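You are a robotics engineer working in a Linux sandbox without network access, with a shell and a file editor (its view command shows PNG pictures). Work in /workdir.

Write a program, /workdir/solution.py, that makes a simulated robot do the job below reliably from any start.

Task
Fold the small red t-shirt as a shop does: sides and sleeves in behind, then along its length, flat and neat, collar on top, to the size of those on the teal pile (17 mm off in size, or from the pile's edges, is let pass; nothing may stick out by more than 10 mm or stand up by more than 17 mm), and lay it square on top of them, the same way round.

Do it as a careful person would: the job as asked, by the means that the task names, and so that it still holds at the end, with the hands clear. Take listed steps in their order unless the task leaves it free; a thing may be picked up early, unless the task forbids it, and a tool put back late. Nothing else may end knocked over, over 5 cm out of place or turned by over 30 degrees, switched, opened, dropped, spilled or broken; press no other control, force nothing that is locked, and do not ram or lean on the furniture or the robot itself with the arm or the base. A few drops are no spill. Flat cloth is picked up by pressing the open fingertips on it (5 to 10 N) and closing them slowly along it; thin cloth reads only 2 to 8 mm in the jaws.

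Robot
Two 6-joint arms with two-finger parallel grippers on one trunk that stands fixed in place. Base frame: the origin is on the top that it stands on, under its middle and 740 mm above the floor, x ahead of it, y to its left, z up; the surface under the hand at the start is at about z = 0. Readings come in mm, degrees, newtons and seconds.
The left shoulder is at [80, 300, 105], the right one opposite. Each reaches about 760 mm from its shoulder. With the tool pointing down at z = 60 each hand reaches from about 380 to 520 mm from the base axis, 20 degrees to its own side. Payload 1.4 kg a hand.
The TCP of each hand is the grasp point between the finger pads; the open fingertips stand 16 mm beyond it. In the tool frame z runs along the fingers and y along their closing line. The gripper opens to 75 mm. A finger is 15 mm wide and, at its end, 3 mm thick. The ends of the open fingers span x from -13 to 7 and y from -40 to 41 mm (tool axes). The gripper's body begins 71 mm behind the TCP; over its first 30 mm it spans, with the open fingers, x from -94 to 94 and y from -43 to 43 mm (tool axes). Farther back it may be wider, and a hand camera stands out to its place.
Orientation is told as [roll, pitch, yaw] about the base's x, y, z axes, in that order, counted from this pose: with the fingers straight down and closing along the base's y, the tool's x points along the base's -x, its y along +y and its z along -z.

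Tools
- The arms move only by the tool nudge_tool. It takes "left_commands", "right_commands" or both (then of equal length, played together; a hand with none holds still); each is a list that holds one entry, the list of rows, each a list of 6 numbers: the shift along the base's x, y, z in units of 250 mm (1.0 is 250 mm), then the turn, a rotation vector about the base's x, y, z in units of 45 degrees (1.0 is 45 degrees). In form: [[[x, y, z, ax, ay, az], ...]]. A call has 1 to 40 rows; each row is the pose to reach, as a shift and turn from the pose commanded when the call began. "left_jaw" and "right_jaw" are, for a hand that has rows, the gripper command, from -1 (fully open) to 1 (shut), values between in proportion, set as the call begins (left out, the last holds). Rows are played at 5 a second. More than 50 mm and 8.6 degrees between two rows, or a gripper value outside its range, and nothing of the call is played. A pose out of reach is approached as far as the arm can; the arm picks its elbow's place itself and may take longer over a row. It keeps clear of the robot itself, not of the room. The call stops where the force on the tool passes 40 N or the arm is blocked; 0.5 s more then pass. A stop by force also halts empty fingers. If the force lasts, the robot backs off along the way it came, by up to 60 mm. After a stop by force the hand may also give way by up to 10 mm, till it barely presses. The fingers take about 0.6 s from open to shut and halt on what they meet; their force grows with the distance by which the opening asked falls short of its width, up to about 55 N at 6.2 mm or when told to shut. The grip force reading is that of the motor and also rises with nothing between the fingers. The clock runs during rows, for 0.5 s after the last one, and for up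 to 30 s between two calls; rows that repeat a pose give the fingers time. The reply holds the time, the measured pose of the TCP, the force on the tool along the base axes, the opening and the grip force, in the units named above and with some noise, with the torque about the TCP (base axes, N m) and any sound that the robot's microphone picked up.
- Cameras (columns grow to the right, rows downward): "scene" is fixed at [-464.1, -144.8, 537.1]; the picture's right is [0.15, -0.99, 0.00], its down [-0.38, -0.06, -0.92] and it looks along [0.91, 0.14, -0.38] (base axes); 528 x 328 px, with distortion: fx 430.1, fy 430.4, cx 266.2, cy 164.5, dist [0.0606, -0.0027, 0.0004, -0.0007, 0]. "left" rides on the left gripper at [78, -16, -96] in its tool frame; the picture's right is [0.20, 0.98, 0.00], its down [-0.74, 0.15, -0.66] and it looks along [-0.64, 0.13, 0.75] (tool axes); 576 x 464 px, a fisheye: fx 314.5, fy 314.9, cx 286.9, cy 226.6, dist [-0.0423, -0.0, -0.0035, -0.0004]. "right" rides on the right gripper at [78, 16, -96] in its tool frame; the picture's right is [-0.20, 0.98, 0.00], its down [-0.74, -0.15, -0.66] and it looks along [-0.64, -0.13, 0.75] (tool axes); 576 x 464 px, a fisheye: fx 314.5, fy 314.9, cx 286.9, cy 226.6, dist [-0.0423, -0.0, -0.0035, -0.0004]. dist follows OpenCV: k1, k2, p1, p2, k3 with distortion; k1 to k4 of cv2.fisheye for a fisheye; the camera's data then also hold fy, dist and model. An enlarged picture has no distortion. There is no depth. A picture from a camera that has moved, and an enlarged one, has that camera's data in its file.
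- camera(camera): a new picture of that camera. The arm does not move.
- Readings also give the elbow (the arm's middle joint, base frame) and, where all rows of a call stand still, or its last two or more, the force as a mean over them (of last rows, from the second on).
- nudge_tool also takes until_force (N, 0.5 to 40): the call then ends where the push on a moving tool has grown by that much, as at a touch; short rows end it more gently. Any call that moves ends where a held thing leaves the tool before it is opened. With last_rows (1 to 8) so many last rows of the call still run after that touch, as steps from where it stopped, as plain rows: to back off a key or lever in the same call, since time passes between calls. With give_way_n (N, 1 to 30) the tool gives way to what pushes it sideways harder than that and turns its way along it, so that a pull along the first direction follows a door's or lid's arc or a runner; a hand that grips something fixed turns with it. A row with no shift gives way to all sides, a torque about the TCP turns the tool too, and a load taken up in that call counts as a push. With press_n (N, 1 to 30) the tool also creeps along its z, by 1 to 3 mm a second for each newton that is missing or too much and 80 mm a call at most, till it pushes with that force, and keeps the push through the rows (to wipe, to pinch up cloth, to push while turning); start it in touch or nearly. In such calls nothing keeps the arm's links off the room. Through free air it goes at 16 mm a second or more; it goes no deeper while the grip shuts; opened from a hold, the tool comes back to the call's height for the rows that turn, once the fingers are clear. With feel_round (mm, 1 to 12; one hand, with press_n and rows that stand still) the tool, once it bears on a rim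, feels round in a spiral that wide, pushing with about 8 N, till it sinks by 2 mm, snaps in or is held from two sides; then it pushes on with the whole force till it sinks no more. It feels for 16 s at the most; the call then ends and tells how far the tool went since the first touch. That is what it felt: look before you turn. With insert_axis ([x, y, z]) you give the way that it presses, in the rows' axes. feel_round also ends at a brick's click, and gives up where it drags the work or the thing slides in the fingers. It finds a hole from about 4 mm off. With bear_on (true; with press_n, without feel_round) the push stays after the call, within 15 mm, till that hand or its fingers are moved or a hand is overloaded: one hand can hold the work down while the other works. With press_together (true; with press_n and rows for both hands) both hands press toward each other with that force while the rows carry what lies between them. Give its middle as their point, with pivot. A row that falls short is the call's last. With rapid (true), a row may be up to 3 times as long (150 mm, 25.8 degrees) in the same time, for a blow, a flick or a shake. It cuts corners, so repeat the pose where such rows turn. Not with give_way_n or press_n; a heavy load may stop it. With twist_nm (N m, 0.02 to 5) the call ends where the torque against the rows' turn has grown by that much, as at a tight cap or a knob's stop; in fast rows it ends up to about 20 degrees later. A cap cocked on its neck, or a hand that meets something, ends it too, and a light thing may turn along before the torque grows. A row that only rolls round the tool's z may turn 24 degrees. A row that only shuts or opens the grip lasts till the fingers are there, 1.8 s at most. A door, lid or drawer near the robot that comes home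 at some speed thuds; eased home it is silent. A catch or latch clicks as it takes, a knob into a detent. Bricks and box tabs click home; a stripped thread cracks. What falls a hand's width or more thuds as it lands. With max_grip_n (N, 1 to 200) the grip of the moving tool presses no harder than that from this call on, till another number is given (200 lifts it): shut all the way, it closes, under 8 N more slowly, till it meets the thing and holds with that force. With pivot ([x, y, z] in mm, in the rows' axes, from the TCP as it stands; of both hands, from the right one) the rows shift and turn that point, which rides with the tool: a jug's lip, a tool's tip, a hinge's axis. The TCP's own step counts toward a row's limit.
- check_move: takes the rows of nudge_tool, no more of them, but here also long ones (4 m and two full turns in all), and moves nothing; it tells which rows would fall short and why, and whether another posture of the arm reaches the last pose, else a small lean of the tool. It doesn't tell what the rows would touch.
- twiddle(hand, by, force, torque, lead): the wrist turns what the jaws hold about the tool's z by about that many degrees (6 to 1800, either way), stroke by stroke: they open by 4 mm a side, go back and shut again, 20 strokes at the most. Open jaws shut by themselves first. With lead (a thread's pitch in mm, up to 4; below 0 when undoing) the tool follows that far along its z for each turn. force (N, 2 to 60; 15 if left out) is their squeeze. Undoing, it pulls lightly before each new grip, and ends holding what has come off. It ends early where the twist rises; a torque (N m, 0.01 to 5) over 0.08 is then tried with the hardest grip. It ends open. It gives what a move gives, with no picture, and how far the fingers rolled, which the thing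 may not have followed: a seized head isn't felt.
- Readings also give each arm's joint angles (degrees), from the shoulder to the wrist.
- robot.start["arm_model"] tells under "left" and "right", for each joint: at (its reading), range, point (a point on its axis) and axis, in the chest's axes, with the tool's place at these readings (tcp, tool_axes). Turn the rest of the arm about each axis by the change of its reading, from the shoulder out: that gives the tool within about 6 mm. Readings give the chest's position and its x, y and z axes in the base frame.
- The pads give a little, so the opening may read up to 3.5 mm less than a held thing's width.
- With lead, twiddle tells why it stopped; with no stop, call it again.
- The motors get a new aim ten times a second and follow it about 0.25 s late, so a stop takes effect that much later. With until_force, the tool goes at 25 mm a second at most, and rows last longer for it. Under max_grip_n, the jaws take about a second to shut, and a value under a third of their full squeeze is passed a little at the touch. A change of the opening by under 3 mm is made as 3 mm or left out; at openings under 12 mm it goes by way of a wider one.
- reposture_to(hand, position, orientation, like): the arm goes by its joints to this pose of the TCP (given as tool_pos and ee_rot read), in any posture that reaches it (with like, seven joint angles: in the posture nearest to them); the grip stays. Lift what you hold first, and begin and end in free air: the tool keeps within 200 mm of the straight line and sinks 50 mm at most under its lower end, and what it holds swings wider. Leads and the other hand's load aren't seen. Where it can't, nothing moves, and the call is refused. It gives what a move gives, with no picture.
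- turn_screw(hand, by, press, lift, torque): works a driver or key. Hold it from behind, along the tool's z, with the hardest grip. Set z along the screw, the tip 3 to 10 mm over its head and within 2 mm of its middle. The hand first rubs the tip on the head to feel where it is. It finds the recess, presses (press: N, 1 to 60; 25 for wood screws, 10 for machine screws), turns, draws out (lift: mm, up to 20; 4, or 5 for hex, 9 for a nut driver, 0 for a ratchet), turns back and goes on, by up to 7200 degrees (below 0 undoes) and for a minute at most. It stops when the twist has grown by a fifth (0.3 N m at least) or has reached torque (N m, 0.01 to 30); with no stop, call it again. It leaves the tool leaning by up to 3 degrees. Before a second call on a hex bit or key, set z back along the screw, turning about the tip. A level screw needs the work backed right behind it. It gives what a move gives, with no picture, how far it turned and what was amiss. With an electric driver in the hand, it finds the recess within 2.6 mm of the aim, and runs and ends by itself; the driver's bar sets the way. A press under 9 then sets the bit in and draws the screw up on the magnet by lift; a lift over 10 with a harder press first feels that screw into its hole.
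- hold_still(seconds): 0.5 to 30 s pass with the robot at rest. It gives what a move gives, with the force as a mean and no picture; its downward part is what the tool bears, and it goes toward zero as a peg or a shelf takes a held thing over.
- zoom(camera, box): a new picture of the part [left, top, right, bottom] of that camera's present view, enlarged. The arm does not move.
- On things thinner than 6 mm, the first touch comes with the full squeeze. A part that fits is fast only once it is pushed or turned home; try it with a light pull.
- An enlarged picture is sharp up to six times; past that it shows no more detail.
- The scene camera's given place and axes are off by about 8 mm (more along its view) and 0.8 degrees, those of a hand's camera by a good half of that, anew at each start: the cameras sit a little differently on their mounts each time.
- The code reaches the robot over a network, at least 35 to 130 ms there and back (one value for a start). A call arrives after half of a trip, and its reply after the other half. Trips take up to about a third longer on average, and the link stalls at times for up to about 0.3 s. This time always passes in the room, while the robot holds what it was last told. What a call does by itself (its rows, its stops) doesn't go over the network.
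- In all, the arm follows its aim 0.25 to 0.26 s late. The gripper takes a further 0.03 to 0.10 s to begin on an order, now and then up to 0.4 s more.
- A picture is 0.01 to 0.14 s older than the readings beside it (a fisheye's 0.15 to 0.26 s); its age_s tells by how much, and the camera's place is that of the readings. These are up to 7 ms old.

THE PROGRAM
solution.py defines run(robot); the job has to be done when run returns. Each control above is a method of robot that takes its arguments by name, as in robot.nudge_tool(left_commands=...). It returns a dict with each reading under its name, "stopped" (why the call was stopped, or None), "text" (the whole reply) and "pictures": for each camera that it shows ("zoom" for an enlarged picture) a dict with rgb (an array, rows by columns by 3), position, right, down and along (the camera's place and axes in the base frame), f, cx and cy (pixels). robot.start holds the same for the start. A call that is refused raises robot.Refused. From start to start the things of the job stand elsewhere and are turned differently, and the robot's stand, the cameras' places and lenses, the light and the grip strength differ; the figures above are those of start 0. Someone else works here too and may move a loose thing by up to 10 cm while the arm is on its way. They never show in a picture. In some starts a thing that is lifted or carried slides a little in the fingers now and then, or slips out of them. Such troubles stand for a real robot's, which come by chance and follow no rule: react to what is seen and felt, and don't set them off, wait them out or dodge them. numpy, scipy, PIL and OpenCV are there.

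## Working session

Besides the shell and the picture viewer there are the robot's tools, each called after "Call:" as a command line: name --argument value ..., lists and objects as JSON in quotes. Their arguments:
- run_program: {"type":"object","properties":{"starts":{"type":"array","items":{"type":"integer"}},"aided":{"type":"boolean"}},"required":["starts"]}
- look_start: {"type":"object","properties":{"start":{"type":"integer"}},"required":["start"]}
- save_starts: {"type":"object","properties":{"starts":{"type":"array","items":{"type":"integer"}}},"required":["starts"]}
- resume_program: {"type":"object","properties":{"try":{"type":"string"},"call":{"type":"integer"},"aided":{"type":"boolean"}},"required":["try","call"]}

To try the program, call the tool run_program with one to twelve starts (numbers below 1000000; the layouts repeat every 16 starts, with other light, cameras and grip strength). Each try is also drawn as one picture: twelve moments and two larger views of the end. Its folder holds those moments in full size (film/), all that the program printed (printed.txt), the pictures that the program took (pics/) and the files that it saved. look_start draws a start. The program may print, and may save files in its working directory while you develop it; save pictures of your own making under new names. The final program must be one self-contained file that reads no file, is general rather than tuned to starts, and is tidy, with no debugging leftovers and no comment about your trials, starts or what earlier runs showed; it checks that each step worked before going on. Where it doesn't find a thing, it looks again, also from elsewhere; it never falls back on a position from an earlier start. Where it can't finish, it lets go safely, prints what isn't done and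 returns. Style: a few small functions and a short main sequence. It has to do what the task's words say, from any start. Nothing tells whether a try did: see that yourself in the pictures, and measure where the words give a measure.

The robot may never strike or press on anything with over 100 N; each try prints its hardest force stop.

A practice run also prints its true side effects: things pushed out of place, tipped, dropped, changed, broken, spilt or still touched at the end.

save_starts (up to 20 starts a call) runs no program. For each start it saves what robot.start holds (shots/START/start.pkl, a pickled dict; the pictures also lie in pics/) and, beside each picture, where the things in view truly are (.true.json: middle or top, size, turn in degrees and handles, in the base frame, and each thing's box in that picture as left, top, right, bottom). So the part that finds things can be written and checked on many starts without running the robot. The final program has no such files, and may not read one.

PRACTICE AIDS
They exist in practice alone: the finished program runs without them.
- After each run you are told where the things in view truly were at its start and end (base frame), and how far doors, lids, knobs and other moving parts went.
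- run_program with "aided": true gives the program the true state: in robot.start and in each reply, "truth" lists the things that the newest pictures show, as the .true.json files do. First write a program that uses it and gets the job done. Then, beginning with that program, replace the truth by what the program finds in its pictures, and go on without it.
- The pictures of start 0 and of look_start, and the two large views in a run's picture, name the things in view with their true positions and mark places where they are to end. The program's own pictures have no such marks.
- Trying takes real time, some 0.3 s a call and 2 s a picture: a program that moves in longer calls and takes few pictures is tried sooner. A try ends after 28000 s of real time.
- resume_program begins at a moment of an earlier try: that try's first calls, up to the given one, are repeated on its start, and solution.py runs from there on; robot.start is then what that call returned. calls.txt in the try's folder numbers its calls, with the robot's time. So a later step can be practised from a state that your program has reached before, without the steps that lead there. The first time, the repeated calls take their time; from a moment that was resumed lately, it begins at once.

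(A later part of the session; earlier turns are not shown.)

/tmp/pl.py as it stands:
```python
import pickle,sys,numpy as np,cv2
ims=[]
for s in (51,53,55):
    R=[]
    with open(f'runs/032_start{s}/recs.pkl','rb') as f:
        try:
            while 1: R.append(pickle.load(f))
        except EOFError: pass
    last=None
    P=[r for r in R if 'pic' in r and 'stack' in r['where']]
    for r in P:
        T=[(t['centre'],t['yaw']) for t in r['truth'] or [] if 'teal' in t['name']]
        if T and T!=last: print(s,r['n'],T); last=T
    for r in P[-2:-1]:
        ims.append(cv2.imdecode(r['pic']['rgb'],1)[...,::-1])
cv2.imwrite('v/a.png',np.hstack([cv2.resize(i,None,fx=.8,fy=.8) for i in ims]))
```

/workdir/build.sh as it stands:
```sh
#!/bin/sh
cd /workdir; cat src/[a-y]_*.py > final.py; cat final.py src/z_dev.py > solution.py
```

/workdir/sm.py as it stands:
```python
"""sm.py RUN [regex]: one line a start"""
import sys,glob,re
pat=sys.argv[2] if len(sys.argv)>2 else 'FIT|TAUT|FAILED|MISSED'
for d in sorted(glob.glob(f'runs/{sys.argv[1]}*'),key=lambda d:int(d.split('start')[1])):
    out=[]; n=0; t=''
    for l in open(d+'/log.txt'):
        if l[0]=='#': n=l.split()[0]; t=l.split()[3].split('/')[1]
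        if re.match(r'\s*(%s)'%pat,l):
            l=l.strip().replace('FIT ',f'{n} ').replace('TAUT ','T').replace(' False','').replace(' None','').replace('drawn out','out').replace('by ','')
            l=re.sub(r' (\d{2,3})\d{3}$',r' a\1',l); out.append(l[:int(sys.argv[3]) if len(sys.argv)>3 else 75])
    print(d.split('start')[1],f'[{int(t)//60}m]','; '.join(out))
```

```bash
cd /workdir && ./build.sh && cat src/g_spread.py src/h_fold.py
```

```text
# ---------------------------------------------------------------- spreading the shirt

MIDDLE, NEAR = 0, 150    # the shirt is laid out up to this x


def trail(rig, hand):
    """Let the shirt hang from this hand and draw it out leftward across the table."""
    here = rig.place(hand)
    path = [(400, -220, 570), (420, -120, 440)] if hand == "right" else [(400, -100, 540), (420, -50, 420)]
    path += [(420, 60, 250), (410, 220, 90)]
    rig.carry({hand: [raised(hand, np.r_[here, rig.aim[hand]], max(200, here[2]))] + [(*p, heading(p - base(hand))) for p in path]})
    check_hold(rig, [hand])
    let_go(rig, [hand])


def within(basket, points, margin=0):
    return np.all(np.abs(basket.local(points)) < BASKET / 2 + margin, axis=-1)


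def take_out(rig):
    """Lift the shirt out of the basket by the tip that sticks out of the heap, the fingers' steep side to the wall."""
    for deeper in 0, 4, 9, 16, 24, 34:
        photos = rig.look_at("right", UNLOADING.origin)
        basket, shirt = find_basket(photos) or UNLOADING, Shirt(photos, 20)
        if within(basket, shirt.points).sum() < 1200:
            return
        spot, out = shirt.flap()
        room = BASKET / 2 - 44 - deeper
        spot = basket(*np.clip(basket.local(spot), -room, room))
        try:
            pinch(rig, {"right": np.r_[spot, TOUCH, wrap(out + 180), 22 * along(out)]}, 40, 5)
            return trail(rig, "right")
        except Failed as failure:
            note("   FAILED", failure)
            release(rig)
    raise Failed("the shirt is still in the basket")


def lay_out(rig, yaws, neatly):
    """Draw the shirt taut between the hands, let it hang beyond the table's far edge, and draw it onto the table."""
    def move(*legs):
        rig.carry({hand: [(x, SIDE[hand] * width / 2 + (x < 450) * max(width / 2 - 160, 0), z, yaws[hand], 0, SIDE[hand] * np.clip((330 - width) / 3, 0, 25))
                          for x, width, z in legs] for hand in HANDS})
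        check_hold(rig, HANDS)
        return np.linalg.norm(rig.place("left") - rig.place("right"))

    span = np.clip(np.linalg.norm(rig.place("left") - rig.place("right")) - 15, 230, 420)
    span = move((450, span, 290), (560, span, 420))
    for _ in range(7):
        before, span = span, move((560, span + 44, 420))
        if span < before + 24:
            break
    note("   TAUT", round(before), round(span))
    span = 0.98 * span - 6
    legs = (640, span, 410), (640, span, 200), (500, span, 100)
    if neatly and span < 340:
        move(*legs, (260, span, 60), (NEAR + 10, min(span, 310), TOUCH + 14))
        let_go(rig, HANDS, 40, np.array([-22, 0, 22]))
    else:
        move(*legs, (400, min(span, 420), 105), (290, min(span, 380), 110), (NEAR, min(span, 280), 75))
        let_go(rig, HANDS)


def lay_by_tips(rig, tips, deeper):
    """Pinch across these (spot, heading) tips and lay the shirt out with them pointing apart."""
    twists = {hand: wrap(90 * SIDE[hand] - out) for hand, (_, out) in tips.items()}

    def grip(hand, lean):
        spot, out = tips[hand]
        return grip_at(rig, hand, spot - deeper * along(out), out + 90, twists[hand], (lean - 8) * along(out))

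    grips = grip_pair(rig, grip)
    pinch(rig, grips)
    lay_out(rig, {hand: grips[hand][3] + twists[hand] for hand in HANDS}, False)


def lay_by_hem(rig, shirt, hem, deeper):
    """Pinch the hem's corners and lay the shirt out from them."""
    facing = 1 if abs(hem.angle) < 90 else -1
    twist = wrap(90 - 90 * facing - hem.angle)

    def grip(hand, lean):
        side = facing * SIDE[hand]
        spot = shirt.edge(shirt.corner(hem, side) + hem.axes @ [40, -24 * side], hem.angle + 180) + hem.axes @ [10 + deeper, 0]
        return grip_at(rig, hand, spot, hem.angle, twist, hem.axes @ [-6, lean * side])

    grips = grip_pair(rig, grip)
    pinch(rig, grips, 28 + 2 * deeper)
    lay_out(rig, {hand: grips[hand][3] + twist for hand in HANDS}, True)


def draw_out(rig, shirt, hand, deeper):
    """Lift the shirt by its outermost tip on this hand's side, so that it untwists, and draw it out leftward."""
    spot, out = shirt.tip(shirt.points @ along(100 * SIDE[hand]))
    pinch(rig, {hand: grip_at(rig, hand, spot - deeper * along(out), out + 90)})
    trail(rig, hand)


def better_hold(rig, past, deeper):
    """One step toward a flat shirt. The past steps, and this one, are "drawn out", "by tips", "by hem", "stuck" or "flat"."""
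    shirt = overview(rig)
    fit, frame = fit_outline(shirt.mask)
    hem = None if past[-1] == "drawn out" else frame if fit > 0.45 else shirt.hem()
    note("   FIT", past[-1], round(fit, 2), hem and I([*hem.origin, hem.angle]), shirt.shows_print, len(shirt.points) * 4)
    if within(PARKING, shirt.points).mean() > 0.4:
        take_out(rig)
        return "drawn out"
    free = shirt.points[~within(PARKING, shirt.points, 30)]
    usable = hem and abs(abs(hem.angle) - 90) > 45 and not any(within(PARKING, shirt.corner(hem, side), 6) for side in (1, -1))
    whole, shirt.points = shirt.points, free
    if past[-1] == "stuck":
        draw_out(rig, shirt, HANDS[past.count("stuck") % 2 == 0], deeper)
    elif fit > 0.45 and shirt.shows_print:
        draw_out(rig, shirt, "right", deeper)
    elif fit > 0.74 - 0.03 * past[-3:-1].count("by hem") and abs(frame.angle) < 8 and frame.near(Frame((NEAR - 8, 0), 0), 35, 8):
        return "flat"
    elif usable and past[-3:] != 3 * ["by hem"]:
        shirt.points = whole
        lay_by_hem(rig, shirt, hem, deeper)
        return "by hem"
    elif "drawn out" not in past[-4:] or past[-3:] == 3 * ["by hem"]:
        draw_out(rig, shirt, "left", deeper)
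    else:
        if hem or past[-1] == "drawn out":
            longest = max(range(45, 136, 5), key=lambda angle: np.ptp(shirt.points @ along(angle)))
            tips = {hand: shirt.tip(SIDE[hand] * shirt.points @ along(longest)) for hand in HANDS}
        else:
            tips, apex = {hand: shirt.tip(shirt.points @ along(115 * SIDE[hand])) for hand in HANDS}, shirt.tip(shirt.points[:, 0])
            tips[min(HANDS, key=lambda hand: np.linalg.norm(tips[hand][0] - apex[0]))] = apex
        lay_by_tips(rig, tips, deeper)
        return "by tips"
    return "drawn out"


def spread(rig):
    """Lay the shirt out again and again by better corners till it lies flat, face down, with its hem toward the robot."""
    past = ["drawn out"]
    for _ in range(SPREADS):
        move_basket(rig, PARKING.origin, PARKING)
        try:
            past.append(insist(better_hold, rig, past))
        except Failed as failure:
            note("   FAILED", failure)
            past.append("drawn out" if release(rig) else "stuck")
        if past[-1] == "flat":
            return
    raise Failed("the shirt would not lie flat")


# ---------------------------------------------------------------- folding the sides in

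PACK_LENGTH, COLLAR_AT = 226, 66
HEM_AT = 66    # the x to which the hem is drawn, so that the shoulders lie on the table


def turn_over(rig, hand, spot, out, goal, opening, height=14):
    """Pinch the edge at this spot, which faces this heading, carry it over in an arc to the goal, and let go."""
    inward = (4 - opening / 2) * along(out)
    pinch(rig, {hand: grip_at(rig, hand, spot + inward, out, tilt=6 * along(out))}, opening)
    start, (yaw, *tilt) = rig.place(hand)[:2], rig.aim[hand]
    way = goal - start + (opening / 2 - 12) * along(out)
    path = [(*start + way * (1 - np.cos(np.pi * k)) / 2, TOUCH + height * k + 0.35 * np.linalg.norm(way) * np.sin(np.pi * k),
             yaw, *tilt + 41 * k * unit(way)) for k in np.linspace(0, 1, 9)[1:]]
    rig.carry({hand: path}, step=32)
    rig.carry({hand: path[-1:]})
    check_hold(rig, [hand])
    let_go(rig, [hand], 28, at(35 * unit(way), 18))


def fold_corner(rig, frame, side, deeper):
    shirt, p = overview(rig, 5), V[side]
    out = frame.angle + 90 * side
    spot = shirt.edge(frame(p["hem_u"], 100 * side), out)
    u, v = frame.local(spot)
    line = side * V["hem"] / 2
    note("   CORNER", "spot", I([u, v]), "line", round(line))
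    if abs(side * v - HALF[0, 1]) > 25:
        raise Failed("the shirt has shifted")
    turn_over(rig, HANDS[side < 0], spot, out, frame(u + p["hem_du"], 2 * line - v), 28 + 2 * deeper)


def fold_sleeve(rig, frame, side, deeper):
    shirt, p = overview(rig, 5), V[side]
    out = frame.angle + 105 * side
    spot = shirt.edge(frame(p["u"] + 17, 130 * side), out)
    u, v = frame.local(spot)
    line = side * V["chest"] / 2
    note("   SLEEVE", "spot", I([u, v]), "line", round(line))
    turn_over(rig, HANDS[side < 0], spot, out, frame(u + p["du"], 2 * line - side * max(abs(v), 185)), p["open"] + 2 * deeper, 14 if side > 0 else V["second"])


def pinch_end(rig, way, opening, deeper):
    """Pinch both corners of the far end (way = 1) or the near end (way = -1).

    Returns the frame between the hands, half their distance, and the length of the cloth.
    """
    shirt = overview(rig, 8)
    frame = shirt.axis()
    u, v = frame.local(shirt.points).T
    grips, last = {}, (way * u).max()
    note("   STRIP", I([np.ptp(u), np.ptp(v)]), I(frame.origin), round(frame.angle), "edges", *[I([v[abs(u - a) < 3].max(), v[abs(u - a) < 3].min()]) for a in np.linspace(u.min() + 25, u.max() - 45, 6)])
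    length = np.ptp(u)
    for hand in HANDS:
        s = SIDE[hand]
        v = s * max(s * frame.local(shirt.edge(frame(way * (last - 50), 0), frame.angle + 90 * s))[1] - 13 - deeper, 72)
        u = frame.local(shirt.edge(frame(way * (last - 80), v - 8 * s), frame.angle + 90 - 90 * way))[0] - way * (opening / 2 - 7 + deeper)
        grips[hand] = np.r_[frame(u, v), TOUCH, frame.angle - 90 * s, frame.axes @ [6 * way, 25 * s]]
    pinch(rig, grips, opening + deeper, 6)
    left, right = (rig.place(hand)[:2] for hand in HANDS)
    return Frame((left + right) / 2, frame.angle), np.linalg.norm(left - right) / 2, length


def sweep(rig, frame, half, legs, step=32):
    """Carry both hands, half their distance to either side of the frame's u axis, through these (u, z, lean toward u)."""
    rig.carry({hand: [(*frame(u, SIDE[hand] * max(half, 74)), z, frame.angle - 90 * SIDE[hand], *frame.axes @ [lean, 25 * SIDE[hand]]) for u, z, lean in legs]
               for hand in HANDS}, step=step)
    check_hold(rig, HANDS)


def draw_in(rig, deeper):
    """Draw the shirt toward the robot by its folded hem."""
    half = pinch_end(rig, -1, 30, deeper)[1] + 5
    sweep(rig, Frame((HEM_AT, MIDDLE), 0), half, [(10, TOUCH + 14, 8)], 20)
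    let_go(rig, HANDS, 30, np.array([4, 0, 40]))


def fold_sides(rig):
    frame = fit_outline(overview(rig).mask)[1]
    for side in 1, -1:
        insist(fold_corner, rig, frame, side)
        insist(fold_sleeve, rig, frame, side)
    insist(draw_in, rig)


# ---------------------------------------------------------------- onto the pile

def fold_across(rig, deeper):
    """Lift the strip by its shoulders and turn its upper part over the lower one, toward the robot."""
    _, half, length = pinch_end(rig, 1, 40, deeper)
    start = COLLAR_AT + 2 * PACK_LENGTH + 6
    lane, arc = Frame((0, MIDDLE), 0), V["arc"]
    for legs in ([(start, TOUCH + 20, 0), (start - 8, 70, 0), (start - 45, 135, -5)], [(start - 110, arc, -10)], [(start - 220, arc - 10, -10)],
                 [(COLLAR_AT + 90, min(arc - 20, 100), -8)], [(COLLAR_AT + 26, 56, -2)], [(COLLAR_AT + 26, 46, -2)]):
        sweep(rig, lane, half + 8, legs)
    let_go(rig, HANDS, 28, np.array([-6, 0, 35]))


def draw_onto(rig, pile, deeper):
    """Take the folded shirt by its fold and draw it up onto the pile, which stands just beyond."""
    hold, half, length = pinch_end(rig, 1, V["wad"], deeper)
    sweep(rig, hold, half + 6, [(-5, 60, 0), (0, PILE_TOP + V["lift"], 0)], 25)
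    for legs in [(-80, V["lift"], 0), (0, V["lift"], 0)], [(length / 2 - 30, 48, 0)], [(length / 2 - 8, 34, 0)], [(length / 2 - 8, 30, 0)]:
        sweep(rig, pile, half + 6, [(u, PILE_TOP + z, lean) for u, z, lean in legs], 22)
    let_go(rig, HANDS, 30, at(8 * along(pile.angle), 34))


def close_look(rig):
    return [photo for q in ([12, *ABOVE], [3, *ABOVE], [0, *FARTHER]) for photo in rig.look({hand: q for hand in HANDS})]


def lumps(photos, floor, limit):
    """The spots at which the shirt stands higher than this above what it lies on, highest first."""
    shirt, found = Shirt(photos, floor + 20), []
    centre, size = (shirt.points.min(0) + shirt.points.max(0)) / 2, np.ptp(shirt.points, axis=0)
    points = grid(centre, size, 0)[..., :2]
    height = heights(photos, centre, size, floor + np.arange(0, 72, 1.5)) - floor
    cells = np.round((points - TABLE[0, 0, :2]) / 2).astype(int)
    height *= depth_in(shirt.mask)[cells[..., 0], cells[..., 1]] > 16
    note("   PACK", I(centre), I(size), "height", I(np.percentile(height[height > 0], [10, 50, 90, 99, 100])))
    while height.max() > limit:
        found.append(points[np.unravel_index(height.argmax(), height.shape)])
        height[np.linalg.norm(points - found[-1], axis=-1) < 42] = 0
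    return found


def pat(rig, spots, floor):
    """Press the cloth flat at these spots."""
    for hand in HANDS:
        stops = [np.r_[max(x, 115), y, 0, heading(at([x, y], 0) - base(hand)) - 20 * SIDE[hand]] for x, y in spots
                 if HANDS[bool(y < 0)] == hand and np.hypot(x - 80, y - 300) > 220]
        if not stops:
            continue
        rig.withdraw([other(hand)])
        rig.go({hand: [raised(hand, stops[0], 190)]}, jaws=30)
        for stop in stops:
            rig.carry({hand: [np.r_[stop[:2], floor + z, stop[3]] for z in (85, 36)]})
            rig.stay([hand], rows=4, press_n=8)
            rig.carry({hand: [np.r_[stop[:2], floor + 85, stop[3]]]})
        rig.carry({hand: [raised(hand, stops[-1], 190)]})


def stack(rig, pile):
    """Bring the pile up to the folded shirt, and lay that on top. Returns where the pile is."""
    shirt = overview(rig, 18)
    pack = shirt.axis()
    goal = Frame(pack(pack.local(shirt.points)[:, 0].max() + 36 + PILE[0] / 2, 0), pack.angle)
    note("   GOAL", I([*goal.origin, goal.angle]))
    if goal.origin[0] > 475:
        raise Failed("the folded shirt leaves no room for the pile")
    pile = move_pile(rig, find_pile, pile.origin, goal, 14, 6)
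    insist(draw_onto, rig, pile)
    lumps(close_look(rig), PILE_TOP, 99)
    return pile
```

Call:
run_program --starts '[96,97,99,100,102,103,104,105,108,109,110,111]' --aided true

```text
start 96: the program ran to its end; ended at 378 s after 230 calls; force stops 0; side effects: none; picture: runs/035_start96/film.png
truly, at the start (base frame, mm): small red t-shirt middle [280.0, -151.0, 43.0], its own corners (two of the hem, then the upper outer ends) [[295.0, -118.0, 8.0], [293.0, -178.0, 7.0], [319.0, -238.0, 7.0], [232.0, -107.0, 7.0]], the middle of its top edge [279.0, -184.0, 59.0], 17% lying open; shallow washing basket middle [285.0, -160.0, 28.0], turned 98.0 degrees; folded teal t-shirt middle [255.0, 566.0, 31.0], turned 121.0 degrees; folded teal t-shirt middle [253.0, 577.0, 10.0], turned 118.0 degrees
truly, at the end (base frame, mm): small red t-shirt middle [421.0, 68.0, 17.0], its own corners (two of the hem, then the upper outer ends) [[379.0, -134.0, 5.0], [351.0, -47.0, 37.0], [372.0, 193.0, 8.0], [480.0, -50.0, 7.0]], the middle of its top edge [424.0, 99.0, 34.0], 31% lying open

start 97: the program ran to its end; ended at 433 s after 265 calls; force stops 0; side effects: tee pile was pushed out of place; picture: runs/035_start97/film.png
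truly, at the start (base frame, mm): small red t-shirt middle [274.0, -257.0, 43.0], its own corners (two of the hem, then the upper outer ends) [[289.0, -225.0, 8.0], [288.0, -284.0, 7.0], [314.0, -344.0, 7.0], [226.0, -214.0, 7.0]], the middle of its top edge [274.0, -291.0, 59.0], 16% lying open; folded teal t-shirt middle [290.0, 379.0, 31.0], turned 61.0 degrees; shallow washing basket middle [279.0, -267.0, 28.0], turned 99.0 degrees; folded teal t-shirt middle [297.0, 381.0, 10.0], turned 59.0 degrees
truly, at the end (base frame, mm): small red t-shirt middle [407.0, 112.0, 17.0], its own corners (two of the hem, then the upper outer ends) [[382.0, -129.0, 2.0], [448.0, 16.0, 1.0], [396.0, 198.0, 33.0], [428.0, 57.0, 1.0]], the middle of its top edge [404.0, 251.0, 2.0], 30% lying open; shallow washing basket middle [253.0, -331.0, 28.0], turned 93.0 degrees

start 99: the program ran to its end; ended at 351 s after 227 calls; force stops 0; side effects: none; picture: runs/035_start99/film.png
truly, at the start (base frame, mm): small red t-shirt middle [306.0, -200.0, 43.0], its own corners (two of the hem, then the upper outer ends) [[335.0, -179.0, 8.0], [305.0, -231.0, 7.0], [299.0, -295.0, 7.0], [285.0, -138.0, 7.0]], the middle of its top edge [290.0, -229.0, 59.0], 17% lying open; shallow washing basket middle [306.0, -211.0, 28.0], turned 70.0 degrees; folded teal t-shirt middle [376.0, 454.0, 31.0], turned 78.0 degrees; folded teal t-shirt middle [379.0, 466.0, 10.0], turned 76.0 degrees
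truly, at the end (base frame, mm): small red t-shirt middle [398.0, 87.0, 15.0], its own corners (two of the hem, then the upper outer ends) [[333.0, -117.0, 6.0], [344.0, -30.0, 28.0], [371.0, 205.0, 32.0], [450.0, -34.0, 1.0]], the middle of its top edge [448.0, 194.0, 2.0], 36% lying open; shallow washing basket middle [231.0, -334.0, 28.0], turned 92.0 degrees

start 100: the program ran to its end; ended at 417 s after 270 calls; force stops 0; side effects: none; picture: runs/035_start100/film.png
truly, at the start (base frame, mm): small red t-shirt middle [298.0, -172.0, 43.0], its own corners (two of the hem, then the upper outer ends) [[300.0, -136.0, 8.0], [321.0, -192.0, 7.0], [368.0, -238.0, 7.0], [237.0, -150.0, 7.0]], the middle of its top edge [311.0, -203.0, 59.0], 16% lying open; shallow washing basket middle [307.0, -179.0, 28.0], turned 121.0 degrees; folded teal t-shirt middle [213.0, 532.0, 31.0], turned 66.0 degrees; folded teal t-shirt middle [219.0, 534.0, 10.0], turned 63.0 degrees
truly, at the end (base frame, mm): small red t-shirt middle [408.0, 79.0, 16.0], its own corners (two of the hem, then the upper outer ends) [[388.0, -144.0, 4.0], [383.0, -45.0, 53.0], [429.0, 237.0, 36.0], [469.0, -45.0, 2.0]], the middle of its top edge [486.0, 166.0, 2.0], 36% lying open; shallow washing basket middle [230.0, -330.0, 28.0], turned 91.0 degrees

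start 102: the program ran to its end; ended at 431 s after 284 calls; force stops 0; side effects: none; picture: runs/035_start102/film.png
truly, at the start (base frame, mm): small red t-shirt middle [339.0, -100.0, 43.0], its own corners (two of the hem, then the upper outer ends) [[369.0, -81.0, 8.0], [337.0, -131.0, 7.0], [328.0, -195.0, 7.0], [321.0, -38.0, 7.0]], the middle of its top edge [322.0, -129.0, 59.0], 16% lying open; shallow washing basket middle [339.0, -111.0, 28.0], turned 67.0 degrees; folded teal t-shirt middle [366.0, 617.0, 31.0], turned 105.0 degrees; folded teal t-shirt middle [363.0, 619.0, 10.0], turned 103.0 degrees
truly, at the end (base frame, mm): small red t-shirt middle [434.0, 90.0, 16.0], its own corners (two of the hem, then the upper outer ends) [[370.0, -107.0, 2.0], [373.0, 32.0, 10.0], [352.0, 278.0, 13.0], [468.0, -45.0, 1.0]], the middle of its top edge [511.0, 194.0, 2.0], 39% lying open

start 103: the program ran to its end; ended at 446 s after 279 calls; force stops 1, the hardest at 48 N; side effects: none; picture: runs/035_start103/film.png
truly, at the start (base frame, mm): small red t-shirt middle [333.0, -99.0, 43.0], its own corners (two of the hem, then the upper outer ends) [[338.0, -63.0, 8.0], [355.0, -120.0, 7.0], [398.0, -169.0, 7.0], [274.0, -72.0, 7.0]], the middle of its top edge [344.0, -130.0, 59.0], 17% lying open; shallow washing basket middle [341.0, -106.0, 28.0], turned 116.0 degrees; folded teal t-shirt middle [229.0, 484.0, 31.0], turned 73.0 degrees; folded teal t-shirt middle [234.0, 491.0, 10.0], turned 70.0 degrees
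truly, at the end (base frame, mm): small red t-shirt middle [422.0, 121.0, 17.0], its own corners (two of the hem, then the upper outer ends) [[411.0, -63.0, 2.0], [388.0, -26.0, 9.0], [389.0, 209.0, 45.0], [380.0, 54.0, 1.0]], the middle of its top edge [398.0, 274.0, 21.0], 31% lying open; shallow washing basket middle [236.0, -331.0, 28.0], turned 92.0 degrees

start 104: the program ran to its end; ended at 386 s after 245 calls; force stops 0; side effects: none; picture: runs/035_start104/film.png
truly, at the start (base frame, mm): small red t-shirt middle [308.0, -176.0, 43.0], its own corners (two of the hem, then the upper outer ends) [[308.0, -140.0, 8.0], [333.0, -194.0, 7.0], [382.0, -236.0, 7.0], [246.0, -158.0, 7.0]], the middle of its top edge [323.0, -206.0, 59.0], 17% lying open; shallow washing basket middle [317.0, -182.0, 28.0], turned 125.0 degrees; folded teal t-shirt middle [214.0, 612.0, 31.0], turned 108.0 degrees; folded teal t-shirt middle [212.0, 617.0, 10.0], turned 105.0 degrees
truly, at the end (base frame, mm): small red t-shirt middle [407.0, 150.0, 20.0], its own corners (two of the hem, then the upper outer ends) [[367.0, -12.0, 3.0], [339.0, 16.0, 11.0], [361.0, 193.0, 34.0], [367.0, 57.0, 5.0]], the middle of its top edge [387.0, 274.0, 23.0], 30% lying open

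start 105: the program ran to its end; ended at 425 s after 266 calls; force stops 0; side effects: none; picture: runs/035_start105/film.png
truly, at the start (base frame, mm): small red t-shirt middle [389.0, -157.0, 43.0], its own corners (two of the hem, then the upper outer ends) [[412.0, -130.0, 8.0], [395.0, -187.0, 7.0], [404.0, -251.0, 7.0], [354.0, -102.0, 7.0]], the middle of its top edge [380.0, -189.0, 59.0], 17% lying open; shallow washing basket middle [391.0, -168.0, 28.0], turned 83.0 degrees; folded teal t-shirt middle [293.0, 492.0, 31.0], turned 64.0 degrees; folded teal t-shirt middle [300.0, 494.0, 10.0], turned 61.0 degrees
truly, at the end (base frame, mm): small red t-shirt middle [416.0, 133.0, 18.0], its own corners (two of the hem, then the upper outer ends) [[451.0, -79.0, 2.0], [365.0, 37.0, 3.0], [372.0, 199.0, 26.0], [408.0, 36.0, 12.0]], the middle of its top edge [390.0, 256.0, 3.0], 32% lying open; shallow washing basket middle [235.0, -330.0, 28.0], turned 91.0 degrees

start 108: the program ran to its end; ended at 325 s after 218 calls; force stops 1, the hardest at 40 N; side effects: tee pile was pushed out of place; tee pile is still touched; picture: runs/035_start108/film.png
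truly, at the start (base frame, mm): small red t-shirt middle [346.0, -98.0, 43.0], its own corners (two of the hem, then the upper outer ends) [[362.0, -66.0, 8.0], [359.0, -126.0, 7.0], [382.0, -186.0, 7.0], [299.0, -53.0, 7.0]], the middle of its top edge [344.0, -131.0, 59.0], 16% lying open; shallow washing basket middle [350.0, -107.0, 28.0], turned 97.0 degrees; folded teal t-shirt middle [245.0, 495.0, 31.0], turned 63.0 degrees; folded teal t-shirt middle [252.0, 497.0, 10.0], turned 60.0 degrees
truly, at the end (base frame, mm): small red t-shirt middle [215.0, -270.0, 40.0], its own corners (two of the hem, then the upper outer ends) [[239.0, -237.0, 8.0], [225.0, -296.0, 7.0], [237.0, -359.0, 7.0], [179.0, -213.0, 7.0]], the middle of its top edge [205.0, -307.0, 45.0], 18% lying open; folded teal t-shirt middle [322.0, 481.0, 10.0], turned 74.0 degrees; folded teal t-shirt middle [295.0, 491.0, 31.0], turned 73.0 degrees; shallow washing basket middle [220.0, -276.0, 28.0], turned 86.0 degrees
EXC Failed('stopped in row 3 (left hand): the force on the tool passed its limit at 40 N (the readings a

start 109: the program ran to its end; ended at 373 s after 241 calls; force stops 0; side effects: none; picture: runs/035_start109/film.png
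truly, at the start (base frame, mm): small red t-shirt middle [347.0, -228.0, 43.0], its own corners (two of the hem, then the upper outer ends) [[378.0, -211.0, 8.0], [343.0, -259.0, 7.0], [329.0, -322.0, 7.0], [333.0, -165.0, 7.0]], the middle of its top edge [328.0, -256.0, 59.0], 17% lying open; shallow washing basket middle [346.0, -239.0, 28.0], turned 63.0 degrees; folded teal t-shirt middle [342.0, 481.0, 31.0], turned 84.0 degrees; folded teal t-shirt middle [344.0, 495.0, 10.0], turned 82.0 degrees
truly, at the end (base frame, mm): small red t-shirt middle [388.0, 61.0, 14.0], its own corners (two of the hem, then the upper outer ends) [[351.0, -149.0, 2.0], [444.0, -44.0, 33.0], [381.0, 202.0, 20.0], [457.0, -60.0, 3.0]], the middle of its top edge [477.0, 132.0, 2.0], 39% lying open

start 110: the program ran to its end; ended at 441 s after 277 calls; force stops 0; side effects: none; picture: runs/035_start110/film.png
truly, at the start (base frame, mm): small red t-shirt middle [306.0, -117.0, 43.0], its own corners (two of the hem, then the upper outer ends) [[322.0, -85.0, 8.0], [320.0, -144.0, 7.0], [344.0, -204.0, 7.0], [258.0, -73.0, 7.0]], the middle of its top edge [305.0, -150.0, 59.0], 17% lying open; shallow washing basket middle [311.0, -126.0, 28.0], turned 98.0 degrees; folded teal t-shirt middle [344.0, 495.0, 31.0], turned 65.0 degrees; folded teal t-shirt middle [351.0, 497.0, 10.0], turned 62.0 degrees
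truly, at the end (base frame, mm): small red t-shirt middle [454.0, 117.0, 18.0], its own corners (two of the hem, then the upper outer ends) [[415.0, -106.0, 2.0], [394.0, 19.0, 12.0], [457.0, 239.0, 47.0], [392.0, 6.0, 9.0]], the middle of its top edge [441.0, 228.0, 32.0], 29% lying open; shallow washing basket middle [248.0, -327.0, 28.0], turned 90.0 degrees

start 111: the program ran to its end; ended at 364 s after 230 calls; force stops 0; side effects: none; picture: runs/035_start111/film.png
truly, at the start (base frame, mm): small red t-shirt middle [385.0, -186.0, 43.0], its own corners (two of the hem, then the upper outer ends) [[389.0, -151.0, 8.0], [407.0, -208.0, 7.0], [450.0, -255.0, 7.0], [325.0, -161.0, 7.0]], the middle of its top edge [395.0, -218.0, 59.0], 17% lying open; shallow washing basket middle [393.0, -193.0, 28.0], turned 118.0 degrees; folded teal t-shirt middle [363.0, 583.0, 31.0], turned 78.0 degrees; folded teal t-shirt middle [366.0, 594.0, 10.0], turned 75.0 degrees
truly, at the end (base frame, mm): small red t-shirt middle [433.0, 128.0, 19.0], its own corners (two of the hem, then the upper outer ends) [[445.0, -41.0, 2.0], [395.0, -10.0, 6.0], [378.0, 222.0, 12.0], [371.0, 60.0, 1.0]], the middle of its top edge [415.0, 265.0, 24.0], 29% lying open; shallow washing basket middle [233.0, -333.0, 28.0], turned 91.0 degrees
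```

```bash
cd /workdir && python3 pl.py 035 97 108 103 96 | cut -c1-220; python3 sm.py 035 'FAILED|GOAL|EXC' 260
```

```text
== 97
z -> 288,375 -30 188,214 top-low [-5, -5] 2
  90 288,375,-30 to 319,458,-12 roll -110,-112 t0,0 z 32 24 27 25 29 -> 313,446 -13 183,214 top-low [0, -5] 3
  GOAL home 288,375,-30
z -> 313,446 -13 183,214 top-low [0, -5] 3
  0 313,446,-13 to 384,439,1 roll -61,-24 t22,22 z 34 26 25 24 33 -> 384,436 -1 182,222 top-low [11, -2] 4
  -90 384,436,-1 to 414,273,22 roll 50,101 t0,0,0 z 28 18 24 21 24 24 29 -> 422,278 24 221,188 top-low [9, -4] 3
  -90 422,278,24 to 444,196,7 roll 100,96 t0,0 z 25 19 24 21 28 -> 440,204 9 217,187 top-low [12, 1] 2
  -90 440,204,9 to 447,102,-1 roll 98,102 t0,0 z 25 21 21 22 21 24 -> 453,107 0 186,218 top-low [13, -2] 1
  -90 453,107,0 to 453,0,0 roll 103,117 t0,0 z 29 21 19 22 21 27 -> 450,10 -2 192,216 
  GOAL there
z -> 450,10 -2 192,216 
  90 450,10,-2 to 432,145,17 roll -115,-113 t0,0,14 z 18 28 19 18 25 23 -> 430,137 12 217,187 top-low [13, 4] 1
  90 430,137,12 to 396,251,21 roll -45,-49 t0,0 z 24 19 20 22 21 30 -> 404,246 17 217,183 top-low [12, 0] 1
  90 404,246,17 to 389,365,-3 roll -48,-86 t0,0 z 27 17 23 22 23 30 -> 397,354 -8 180,218 top-low [11, -7] 0
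  180 397,354,-8 to 288,376,-16 roll -11,-21 t0,0 z 23 19 23 20 23 30 -> 291,373 -14 181,213 top-low [4, -7] 0
  GOAL back
z -> 292,375 -14 181,215 top-low [4, -7] 0
  90 292,375,-14 to 302,464,0 roll -96,-102 t0,0 z 33 26 27 24 28 -> 305,453 -4 181,214 top-low [3, -3] 1
== 108
z -> 219,506 -27 183,219 top-low [-5, -5] 3
  GOAL home 219,506,-27
z -> 218,506 -26 183,218 top-low [-5, -5] 3
  0 218,506,-26 to 303,481,-7 roll 71,121 t0,0 z 31 23 24 25 30 -> 303,479 -9 185,217 top-low [4, -11] 4
  0 303,479,-9 to 384,477,7 roll -62,-21 t22,22 z 32 23 24 23 31 -> 390,471 0 186,224 top-low [11, -8] 4
  -90 390,471,0 to 418,290,18 roll 48,93 t0,0,0 z 19 20 20 20 21 21 32 -> 422,294 20 217,192 top-low [12, -2] 4
  -90 422,294,20 to 442,203,5 roll 94,94 t0,0 z 26 16 20 19 18 29 -> 442,207 7 215,193 top-low [13, -2] 3
  -90 442,207,7 to 447,103,-1 roll 95,102 t0,0 z 26 18 18 20 20 24 -> 450,110 1 214,193 top-low [10, -6] 2
  -90 450,110,1 to 451,0,0 roll 104,116 t0,0 z 25 18 19 19 19 26 -> 449,8 0 196,214 
  GOAL there
z -> 449,9 0 198,214 
  90 449,9,0 to 429,145,17 roll -115,-113 t0,0,14 z 27 16 21 19 18(F-10,-7,0) 25 -> 431,148 14 215,190 top-low [12, 4] 2
  90 431,148,14 to 374,310,25 roll -45,-53 t0,0,0 z 24 19 17 19 19 19 32 -> 387,308 21 215,186 top-low [11, -1] 1
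  90 387,308,21 to 359,392,15 roll -53,-73 t0,0 z 25 15 22 22 30 -> 365,389 12 218,182 top-low [13, 5] 0
  90 365,389,12 to 358,480,-3 roll -74,-110 t0,0 z 29 19 24 24 24 28 -> 362,474 -6 180,221 top-low [10, -7] 1
  180 362,474,-6 to 218,497,-13 roll -25,-43 t0,0,0   EXC Failed('stopped in row 3 (left hand): the force on the t
== 103
z -> 220,486 -17 184,220 top-low [-2, -8] 3
  GOAL home 220,486,-17
z -> 220,487 -17 185,221 top-low [-2, -8] 3
  0 220,487,-17 to 290,474,-5 roll 83,121 t0,0 z 34 25 26 27 29 -> 289,468 -7 184,219 top-low [5, -14] 3
  0 289,468,-7 to 384,471,10 roll -61,-17 t22,22 z 40(F-8,-8,28) 43! 26 -> 289,471 -6 186,219 top-low [6, -13] 3
  0 289,471,-6 to 384,474,10 roll -61,-18 t22,22 z 34 25 25 27 26 32 -> 391,465 8 218,183 top-low [14, -2] 4
  -90 391,465,8 to 425,289,14 roll 57,89 t0,0,0 z 27 18 19 22 24 22 32 -> 427,293 17 216,186 top-low [13, 1] 3
  -90 427,293,17 to 443,202,3 roll 92,92 t0,0 z 25 17 22 21 21 29 -> 447,206 6 219,186 top-low [13, -1] 2
  -90 447,206,6 to 449,103,-4 roll 94,99 t0,0 z 27 19 21 21 21 28 -> 453,107 -1 186,216 top-low [10, -5] 1
  -90 453,107,-1 to 452,0,0 roll 102,117 t0,0 z 25 20 20 21 21 28 -> 450,7 0 186,216 
  GOAL there
z -> 451,8 0 218,188 
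  90 451,8,0 to 431,145,17 roll -115,-113 t0,0,14 z 28 18 23 22 21 24 -> 427,147 16 217,187 top-low [12, 3] 1
  90 427,147,16 to 373,310,21 roll -43,-56 t0,0,0 z 24 18 22 19 22 24 30 -> 378,305 18 220,186 top-low [11, 1] 1
  90 378,305,18 to 354,391,14 roll -57,-74 t0,0 z 28 19 23 24 30 -> 363,385 12 220,185 top-low [13, 6] 1
  90 363,385,12 to 355,482,-3 roll -73,-110 t0,0 z 30 21 26 25 25 29 -> 360,471 -5 181,220 top-low [11, -5] 1
  180 360,471,-5 to 220,481,-3 roll -26,-35 t0,0,0 z 20 24 21 20 22 31 -> 225,484 -4 183,220 top-low [4, -3] 0
  GOAL back
z -> 225,483 -4 184,221 top-low [4, -3] 0
== 96
z -> 237,571 32 217,191 top-low [-3, -11] 3
  GOAL home 237,571,32
z -> 236,570 32 215,190 top-low [-3, -11] 3
  -90 236,570,32 to 371,356,32 roll 51,93 t0,0,0,0 z 23 19 18 19 21 24 21 22 30 -> 370,362 36 218,190 top-low [-4, -6] 2
  -90 370,362,36 to 427,243,16 roll 95,98 t0,0,0 z 27 21 19 21 21 26 -> 428,250 19 216,191 top-low [1, -1] 1
  -90 428,250,19 to 452,111,0 roll 100,102 t0,0,0 z 25 19 18 19 20 25 -> 452,118 0 188,216 top-low [0, -1] 1
  -90 452,118,0 to 452,0,0 roll 101,117 t0,0 z 25 19 18 18 20 28 -> 449,7 0 190,214 
  GOAL there
z -> 451,6 -1 188,215 
  90 451,6,-1 to 431,145,17 roll -115,-113 t0,0,7 z 25 17 20 17 19 28 -> 431,142 15 216,190 top-low [0, 2] 0
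  90 431,142,15 to 339,359,31 roll -44,-55 t0,0,0,0 z 23 20 16 19 21 18 21 31 -> 343,355 29 218,186 top-low [-5, -4] 0
  90 343,355,29 to 286,461,28 roll -55,-76 t0,0 z 24 18 20 22 23 31 -> 292,458 26 218,184 top-low [-3, -5] 0
  90 292,458,26 to 244,574,20 roll -77,-109 t0,0 z 28 20 25 23 25 26 -> 249,568 18 216,180 top-low [1, 2] 1
  GOAL back
z -> 250,567 17 215,180 top-low [1, 2] 1
96 [16m] GOAL home 237,571,32; GOAL there; GOAL back
97 [16m] GOAL home 288,375,-30; GOAL there; GOAL back
99 [14m] GOAL home 367,453,-12; GOAL there; GOAL back
100 [16m] GOAL home 205,531,-23; GOAL there; GOAL back
102 [16m] GOAL home 346,623,17; FAILED !! the pile would not move; GOAL there; GOAL back
103 [16m] GOAL home 220,486,-17; GOAL there; GOAL back
104 [16m] GOAL home 199,622,21; GOAL there; GOAL back
105 [16m] GOAL home 287,491,-26; GOAL there; GOAL back
108 [11m] GOAL home 219,506,-27; GOAL there; EXC Failed('stopped in row 3 (left hand): the force on the tool passed its limit at 40 N (the readings are from after the stop); the commanded pose is now the measured one') ['run:1239', 'run:1186', 'return_pile:828', 'move_pile:820', 'push_pile:786', 'carry:5
109 [15m] GOAL home 342,497,-5; GOAL there; GOAL back
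110 [17m] GOAL home 317,502,-25; GOAL there; GOAL back
111 [15m] GOAL home 340,584,-11; GOAL there; GOAL back
```

```bash
cd /workdir && python3 pl.py 035 102 104 110 | cut -c1-220; tail -12 runs/035_start108/printed.txt | cut -c1-300; tail -5 runs/035_start108/calls.txt | cut -c1-400
```

```text
== 102
z -> 346,623 17 215,183 top-low [2, -3] 2
  GOAL home 346,623,17
z -> 345,623 17 216,183 top-low [2, -3] 2
  -90 345,623,17 to 414,371,14 roll 48,77 t-7,0,0,0 z 21(F-5,-10,-2) 20 19 16 17 20 20 19 32 -> 415,377 17 214,189 top-low [1, 1] 2
  -90 415,377,17 to 440,245,5 roll 79,88 t0,0,0 z 24 15 19 20 22 29 -> 444,252 8 211,189 top-low [1, 0] 2
  -90 444,252,8 to 454,111,0 roll 90,102 t0,0,0 z 25 17 18 23 18 26 -> 459,120 4 210,194 top-low [-1, -3] 2
  -90 459,120,4 to 463,1,0 roll 104,116 t0,0 z 25 16 21 19 19 25 -> 465,11 0 194,210 
  90 465,11,0 to 445,145,17 roll -115,-112 t0,0,14 z 22 17 21 19 20 23 -> 448,145 13 212,192 top-low [2, 3] 1
  -90 448,145,13 to 465,2,0 roll 111,114 t0,0,0 z 27 19 18 19 22 26 -> 463,12 0 192,210 
  -90 463,12,0 to 463,0,0 roll 115,116 t0 z 28 16 19 27 -> 462,11 0 194,208 
  -90 462,11,0 to 462,0,0 roll 115,116 t0 z 26 16 22 26 -> 463,10 0 192,210 
  90 463,10,0 to 443,145,17 roll -115,-112 t0,0,14 z 25 17 20 17 20(F10,3,2) 24(F10,5,0) -> 442,143 12 212,193 top-low [0, 2] 0
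  FAILED !! the pile would not move
  GOAL there
z -> 441,140 12 213,189 
  90 441,140,12 to 402,383,7 roll -45,-80 t0,0,0,0 z 22 16 17 18 20 20 19 32 -> 411,376 3 213,182 
  90 411,376,3 to 387,501,18 roll -83,-88 t0,0,0 z 24 15 18 21 19 29 -> 392,495 14 215,180 
  90 392,495,14 to 352,625,20 roll -91,-104 t0,0,0 z 25 14 20 21 21 24 -> 359,617 17 217,179 
  GOAL back
z -> 359,617 17 217,179 
== 104
z -> 199,622 21 218,184 
  GOAL home 199,622,21
z -> 200,621 20 217,185 top-low [1, -5] 3
  -90 200,621,20 to 325,366,32 roll 33,86 t0,0,0,0,0 z 21(F-3,-10,-2) 20 19 18 21 24 23 23 29 -> 323,371 35 216,187 top-low [-4, -5] 2
  -90 323,371,35 to 399,248,29 roll 88,111 t0,0,0 z 29 21 24 23 22 22 29 -> 398,256 32 215,187 top-low [-4, -5] 1
  -90 398,256,32 to 430,186,17 roll 111,107 t0,0 z 29 18 21 20 27 -> 425,194 20 215,189 top-low [0, 0] 1
  -90 425,194,20 to 444,98,2 roll 109,106 t0,0 z 26 18 19 19 19 24 -> 443,105 4 214,188 top-low [0, 0] 0
  -90 443,105,4 to 447,0,0 roll 107,117 t0,0 z 25 18 16 19 19 27 -> 445,6 -2 186,214 
  GOAL there
z -> 446,7 -1 186,214 
  90 446,7,-1 to 427,145,17 roll -115,-113 t0,0,14 z 27 18 20 23 17 20 -> 425,145 15 214,189 top-low [1, 3] 0
  90 425,145,15 to 320,387,32 roll -43,-59 t0,0,0,0 z 19 18 19 18 20 20 19 21 33 -> 323,383 29 216,185 
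  90 323,383,29 to 256,500,30 roll -59,-84 t0,0,0 z 28 17 23 20 23 32 -> 259,496 27 217,182 
  90 259,496,27 to 210,608,21 roll -86,-119 t0,0 z 28 24 25 26 23 28 -> 213,600 20 215,181 
  GOAL back
z -> 213,601 21 219,180 
== 110
z -> 317,502 -25 183,217 top-low [-5, -5] 3
  GOAL home 317,502,-25
z -> 317,503 -25 183,217 top-low [-5, -5] 3
  0 317,503,-25 to 364,485,-15 roll 95,121 t0 z 36 23 23 23 31 -> 363,485 -17 185,218 top-low [3, -7] 4
  -90 363,485,-17 to 372,294,22 roll 27,94 t0,0,0 z 23 19 20 21 26 26 29 -> 367,295 18 216,192 top-low [6, -3] 4
  -90 367,295,18 to 400,200,20 roll 89,111 t0,0 z 29 21 21 21 21 29 -> 402,206 23 215,195 top-low [3, -6] 3
  -90 402,206,23 to 434,106,12 roll 111,116 t0,0 z 26 18 19 20 21 28 -> 429,112 13 213,195 top-low [5, 1] 3
  -90 429,112,13 to 442,0,0 roll 115,116 t0,0 z 27 17 19 19 20 28 -> 437,9 0 194,210 top-low [2, -5] 2
  GOAL there
z -> 438,9 0 194,212 top-low [2, -5] 2
  90 438,9,0 to 418,145,17 roll -115,-113 t0,0,14 z 23 18 20 20 21 20 -> 412,143 16 215,191 top-low [4, 1] 2
  90 412,143,16 to 364,316,15 roll -40,-61 t0,0,0 z 25 17 18 30 35(F3,-6,10) 32(F2,-12,19) 31(F3,-2,18) -> 397,268 5 215,230 top-low [7, 59] -1
  90 397,268,5 to 371,383,20 roll -66,-69 t0,0 z 20 19 18 21 19 33 -> 380,405 15 215,228 top-low [8, 54] -1
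  90 380,405,15 to 370,500,-3 roll -73,-114 t0,0 z 29 19 21 24 23 29 -> 382,517 -7 228,219 top-low [5, 44] -1
  180 382,517,-7 to 320,527,-11 roll -29,-37 t0,0 z 31 16 13 23 28 -> 335,537 -14 230,217 top-low [1, 43] -1
  -90 335,537,-14 to 327,500,-11 roll 26,30 t0 z 23 20 22 19 26 -> 329,506 -10 182,216 top-low [3, -3] 2
  GOAL back
z -> 329,506 -10 182,217 top-low [3, -3] 2
EXC Failed('stopped in row 3 (left hand): the force on the tool passed its limit at 40 N (the readings a
214 320.2 s nudge_tool
215 321.6 s nudge_tool
216 322.6 s nudge_tool
217 324.0 s nudge_tool
218 325.1 s nudge_tool
```

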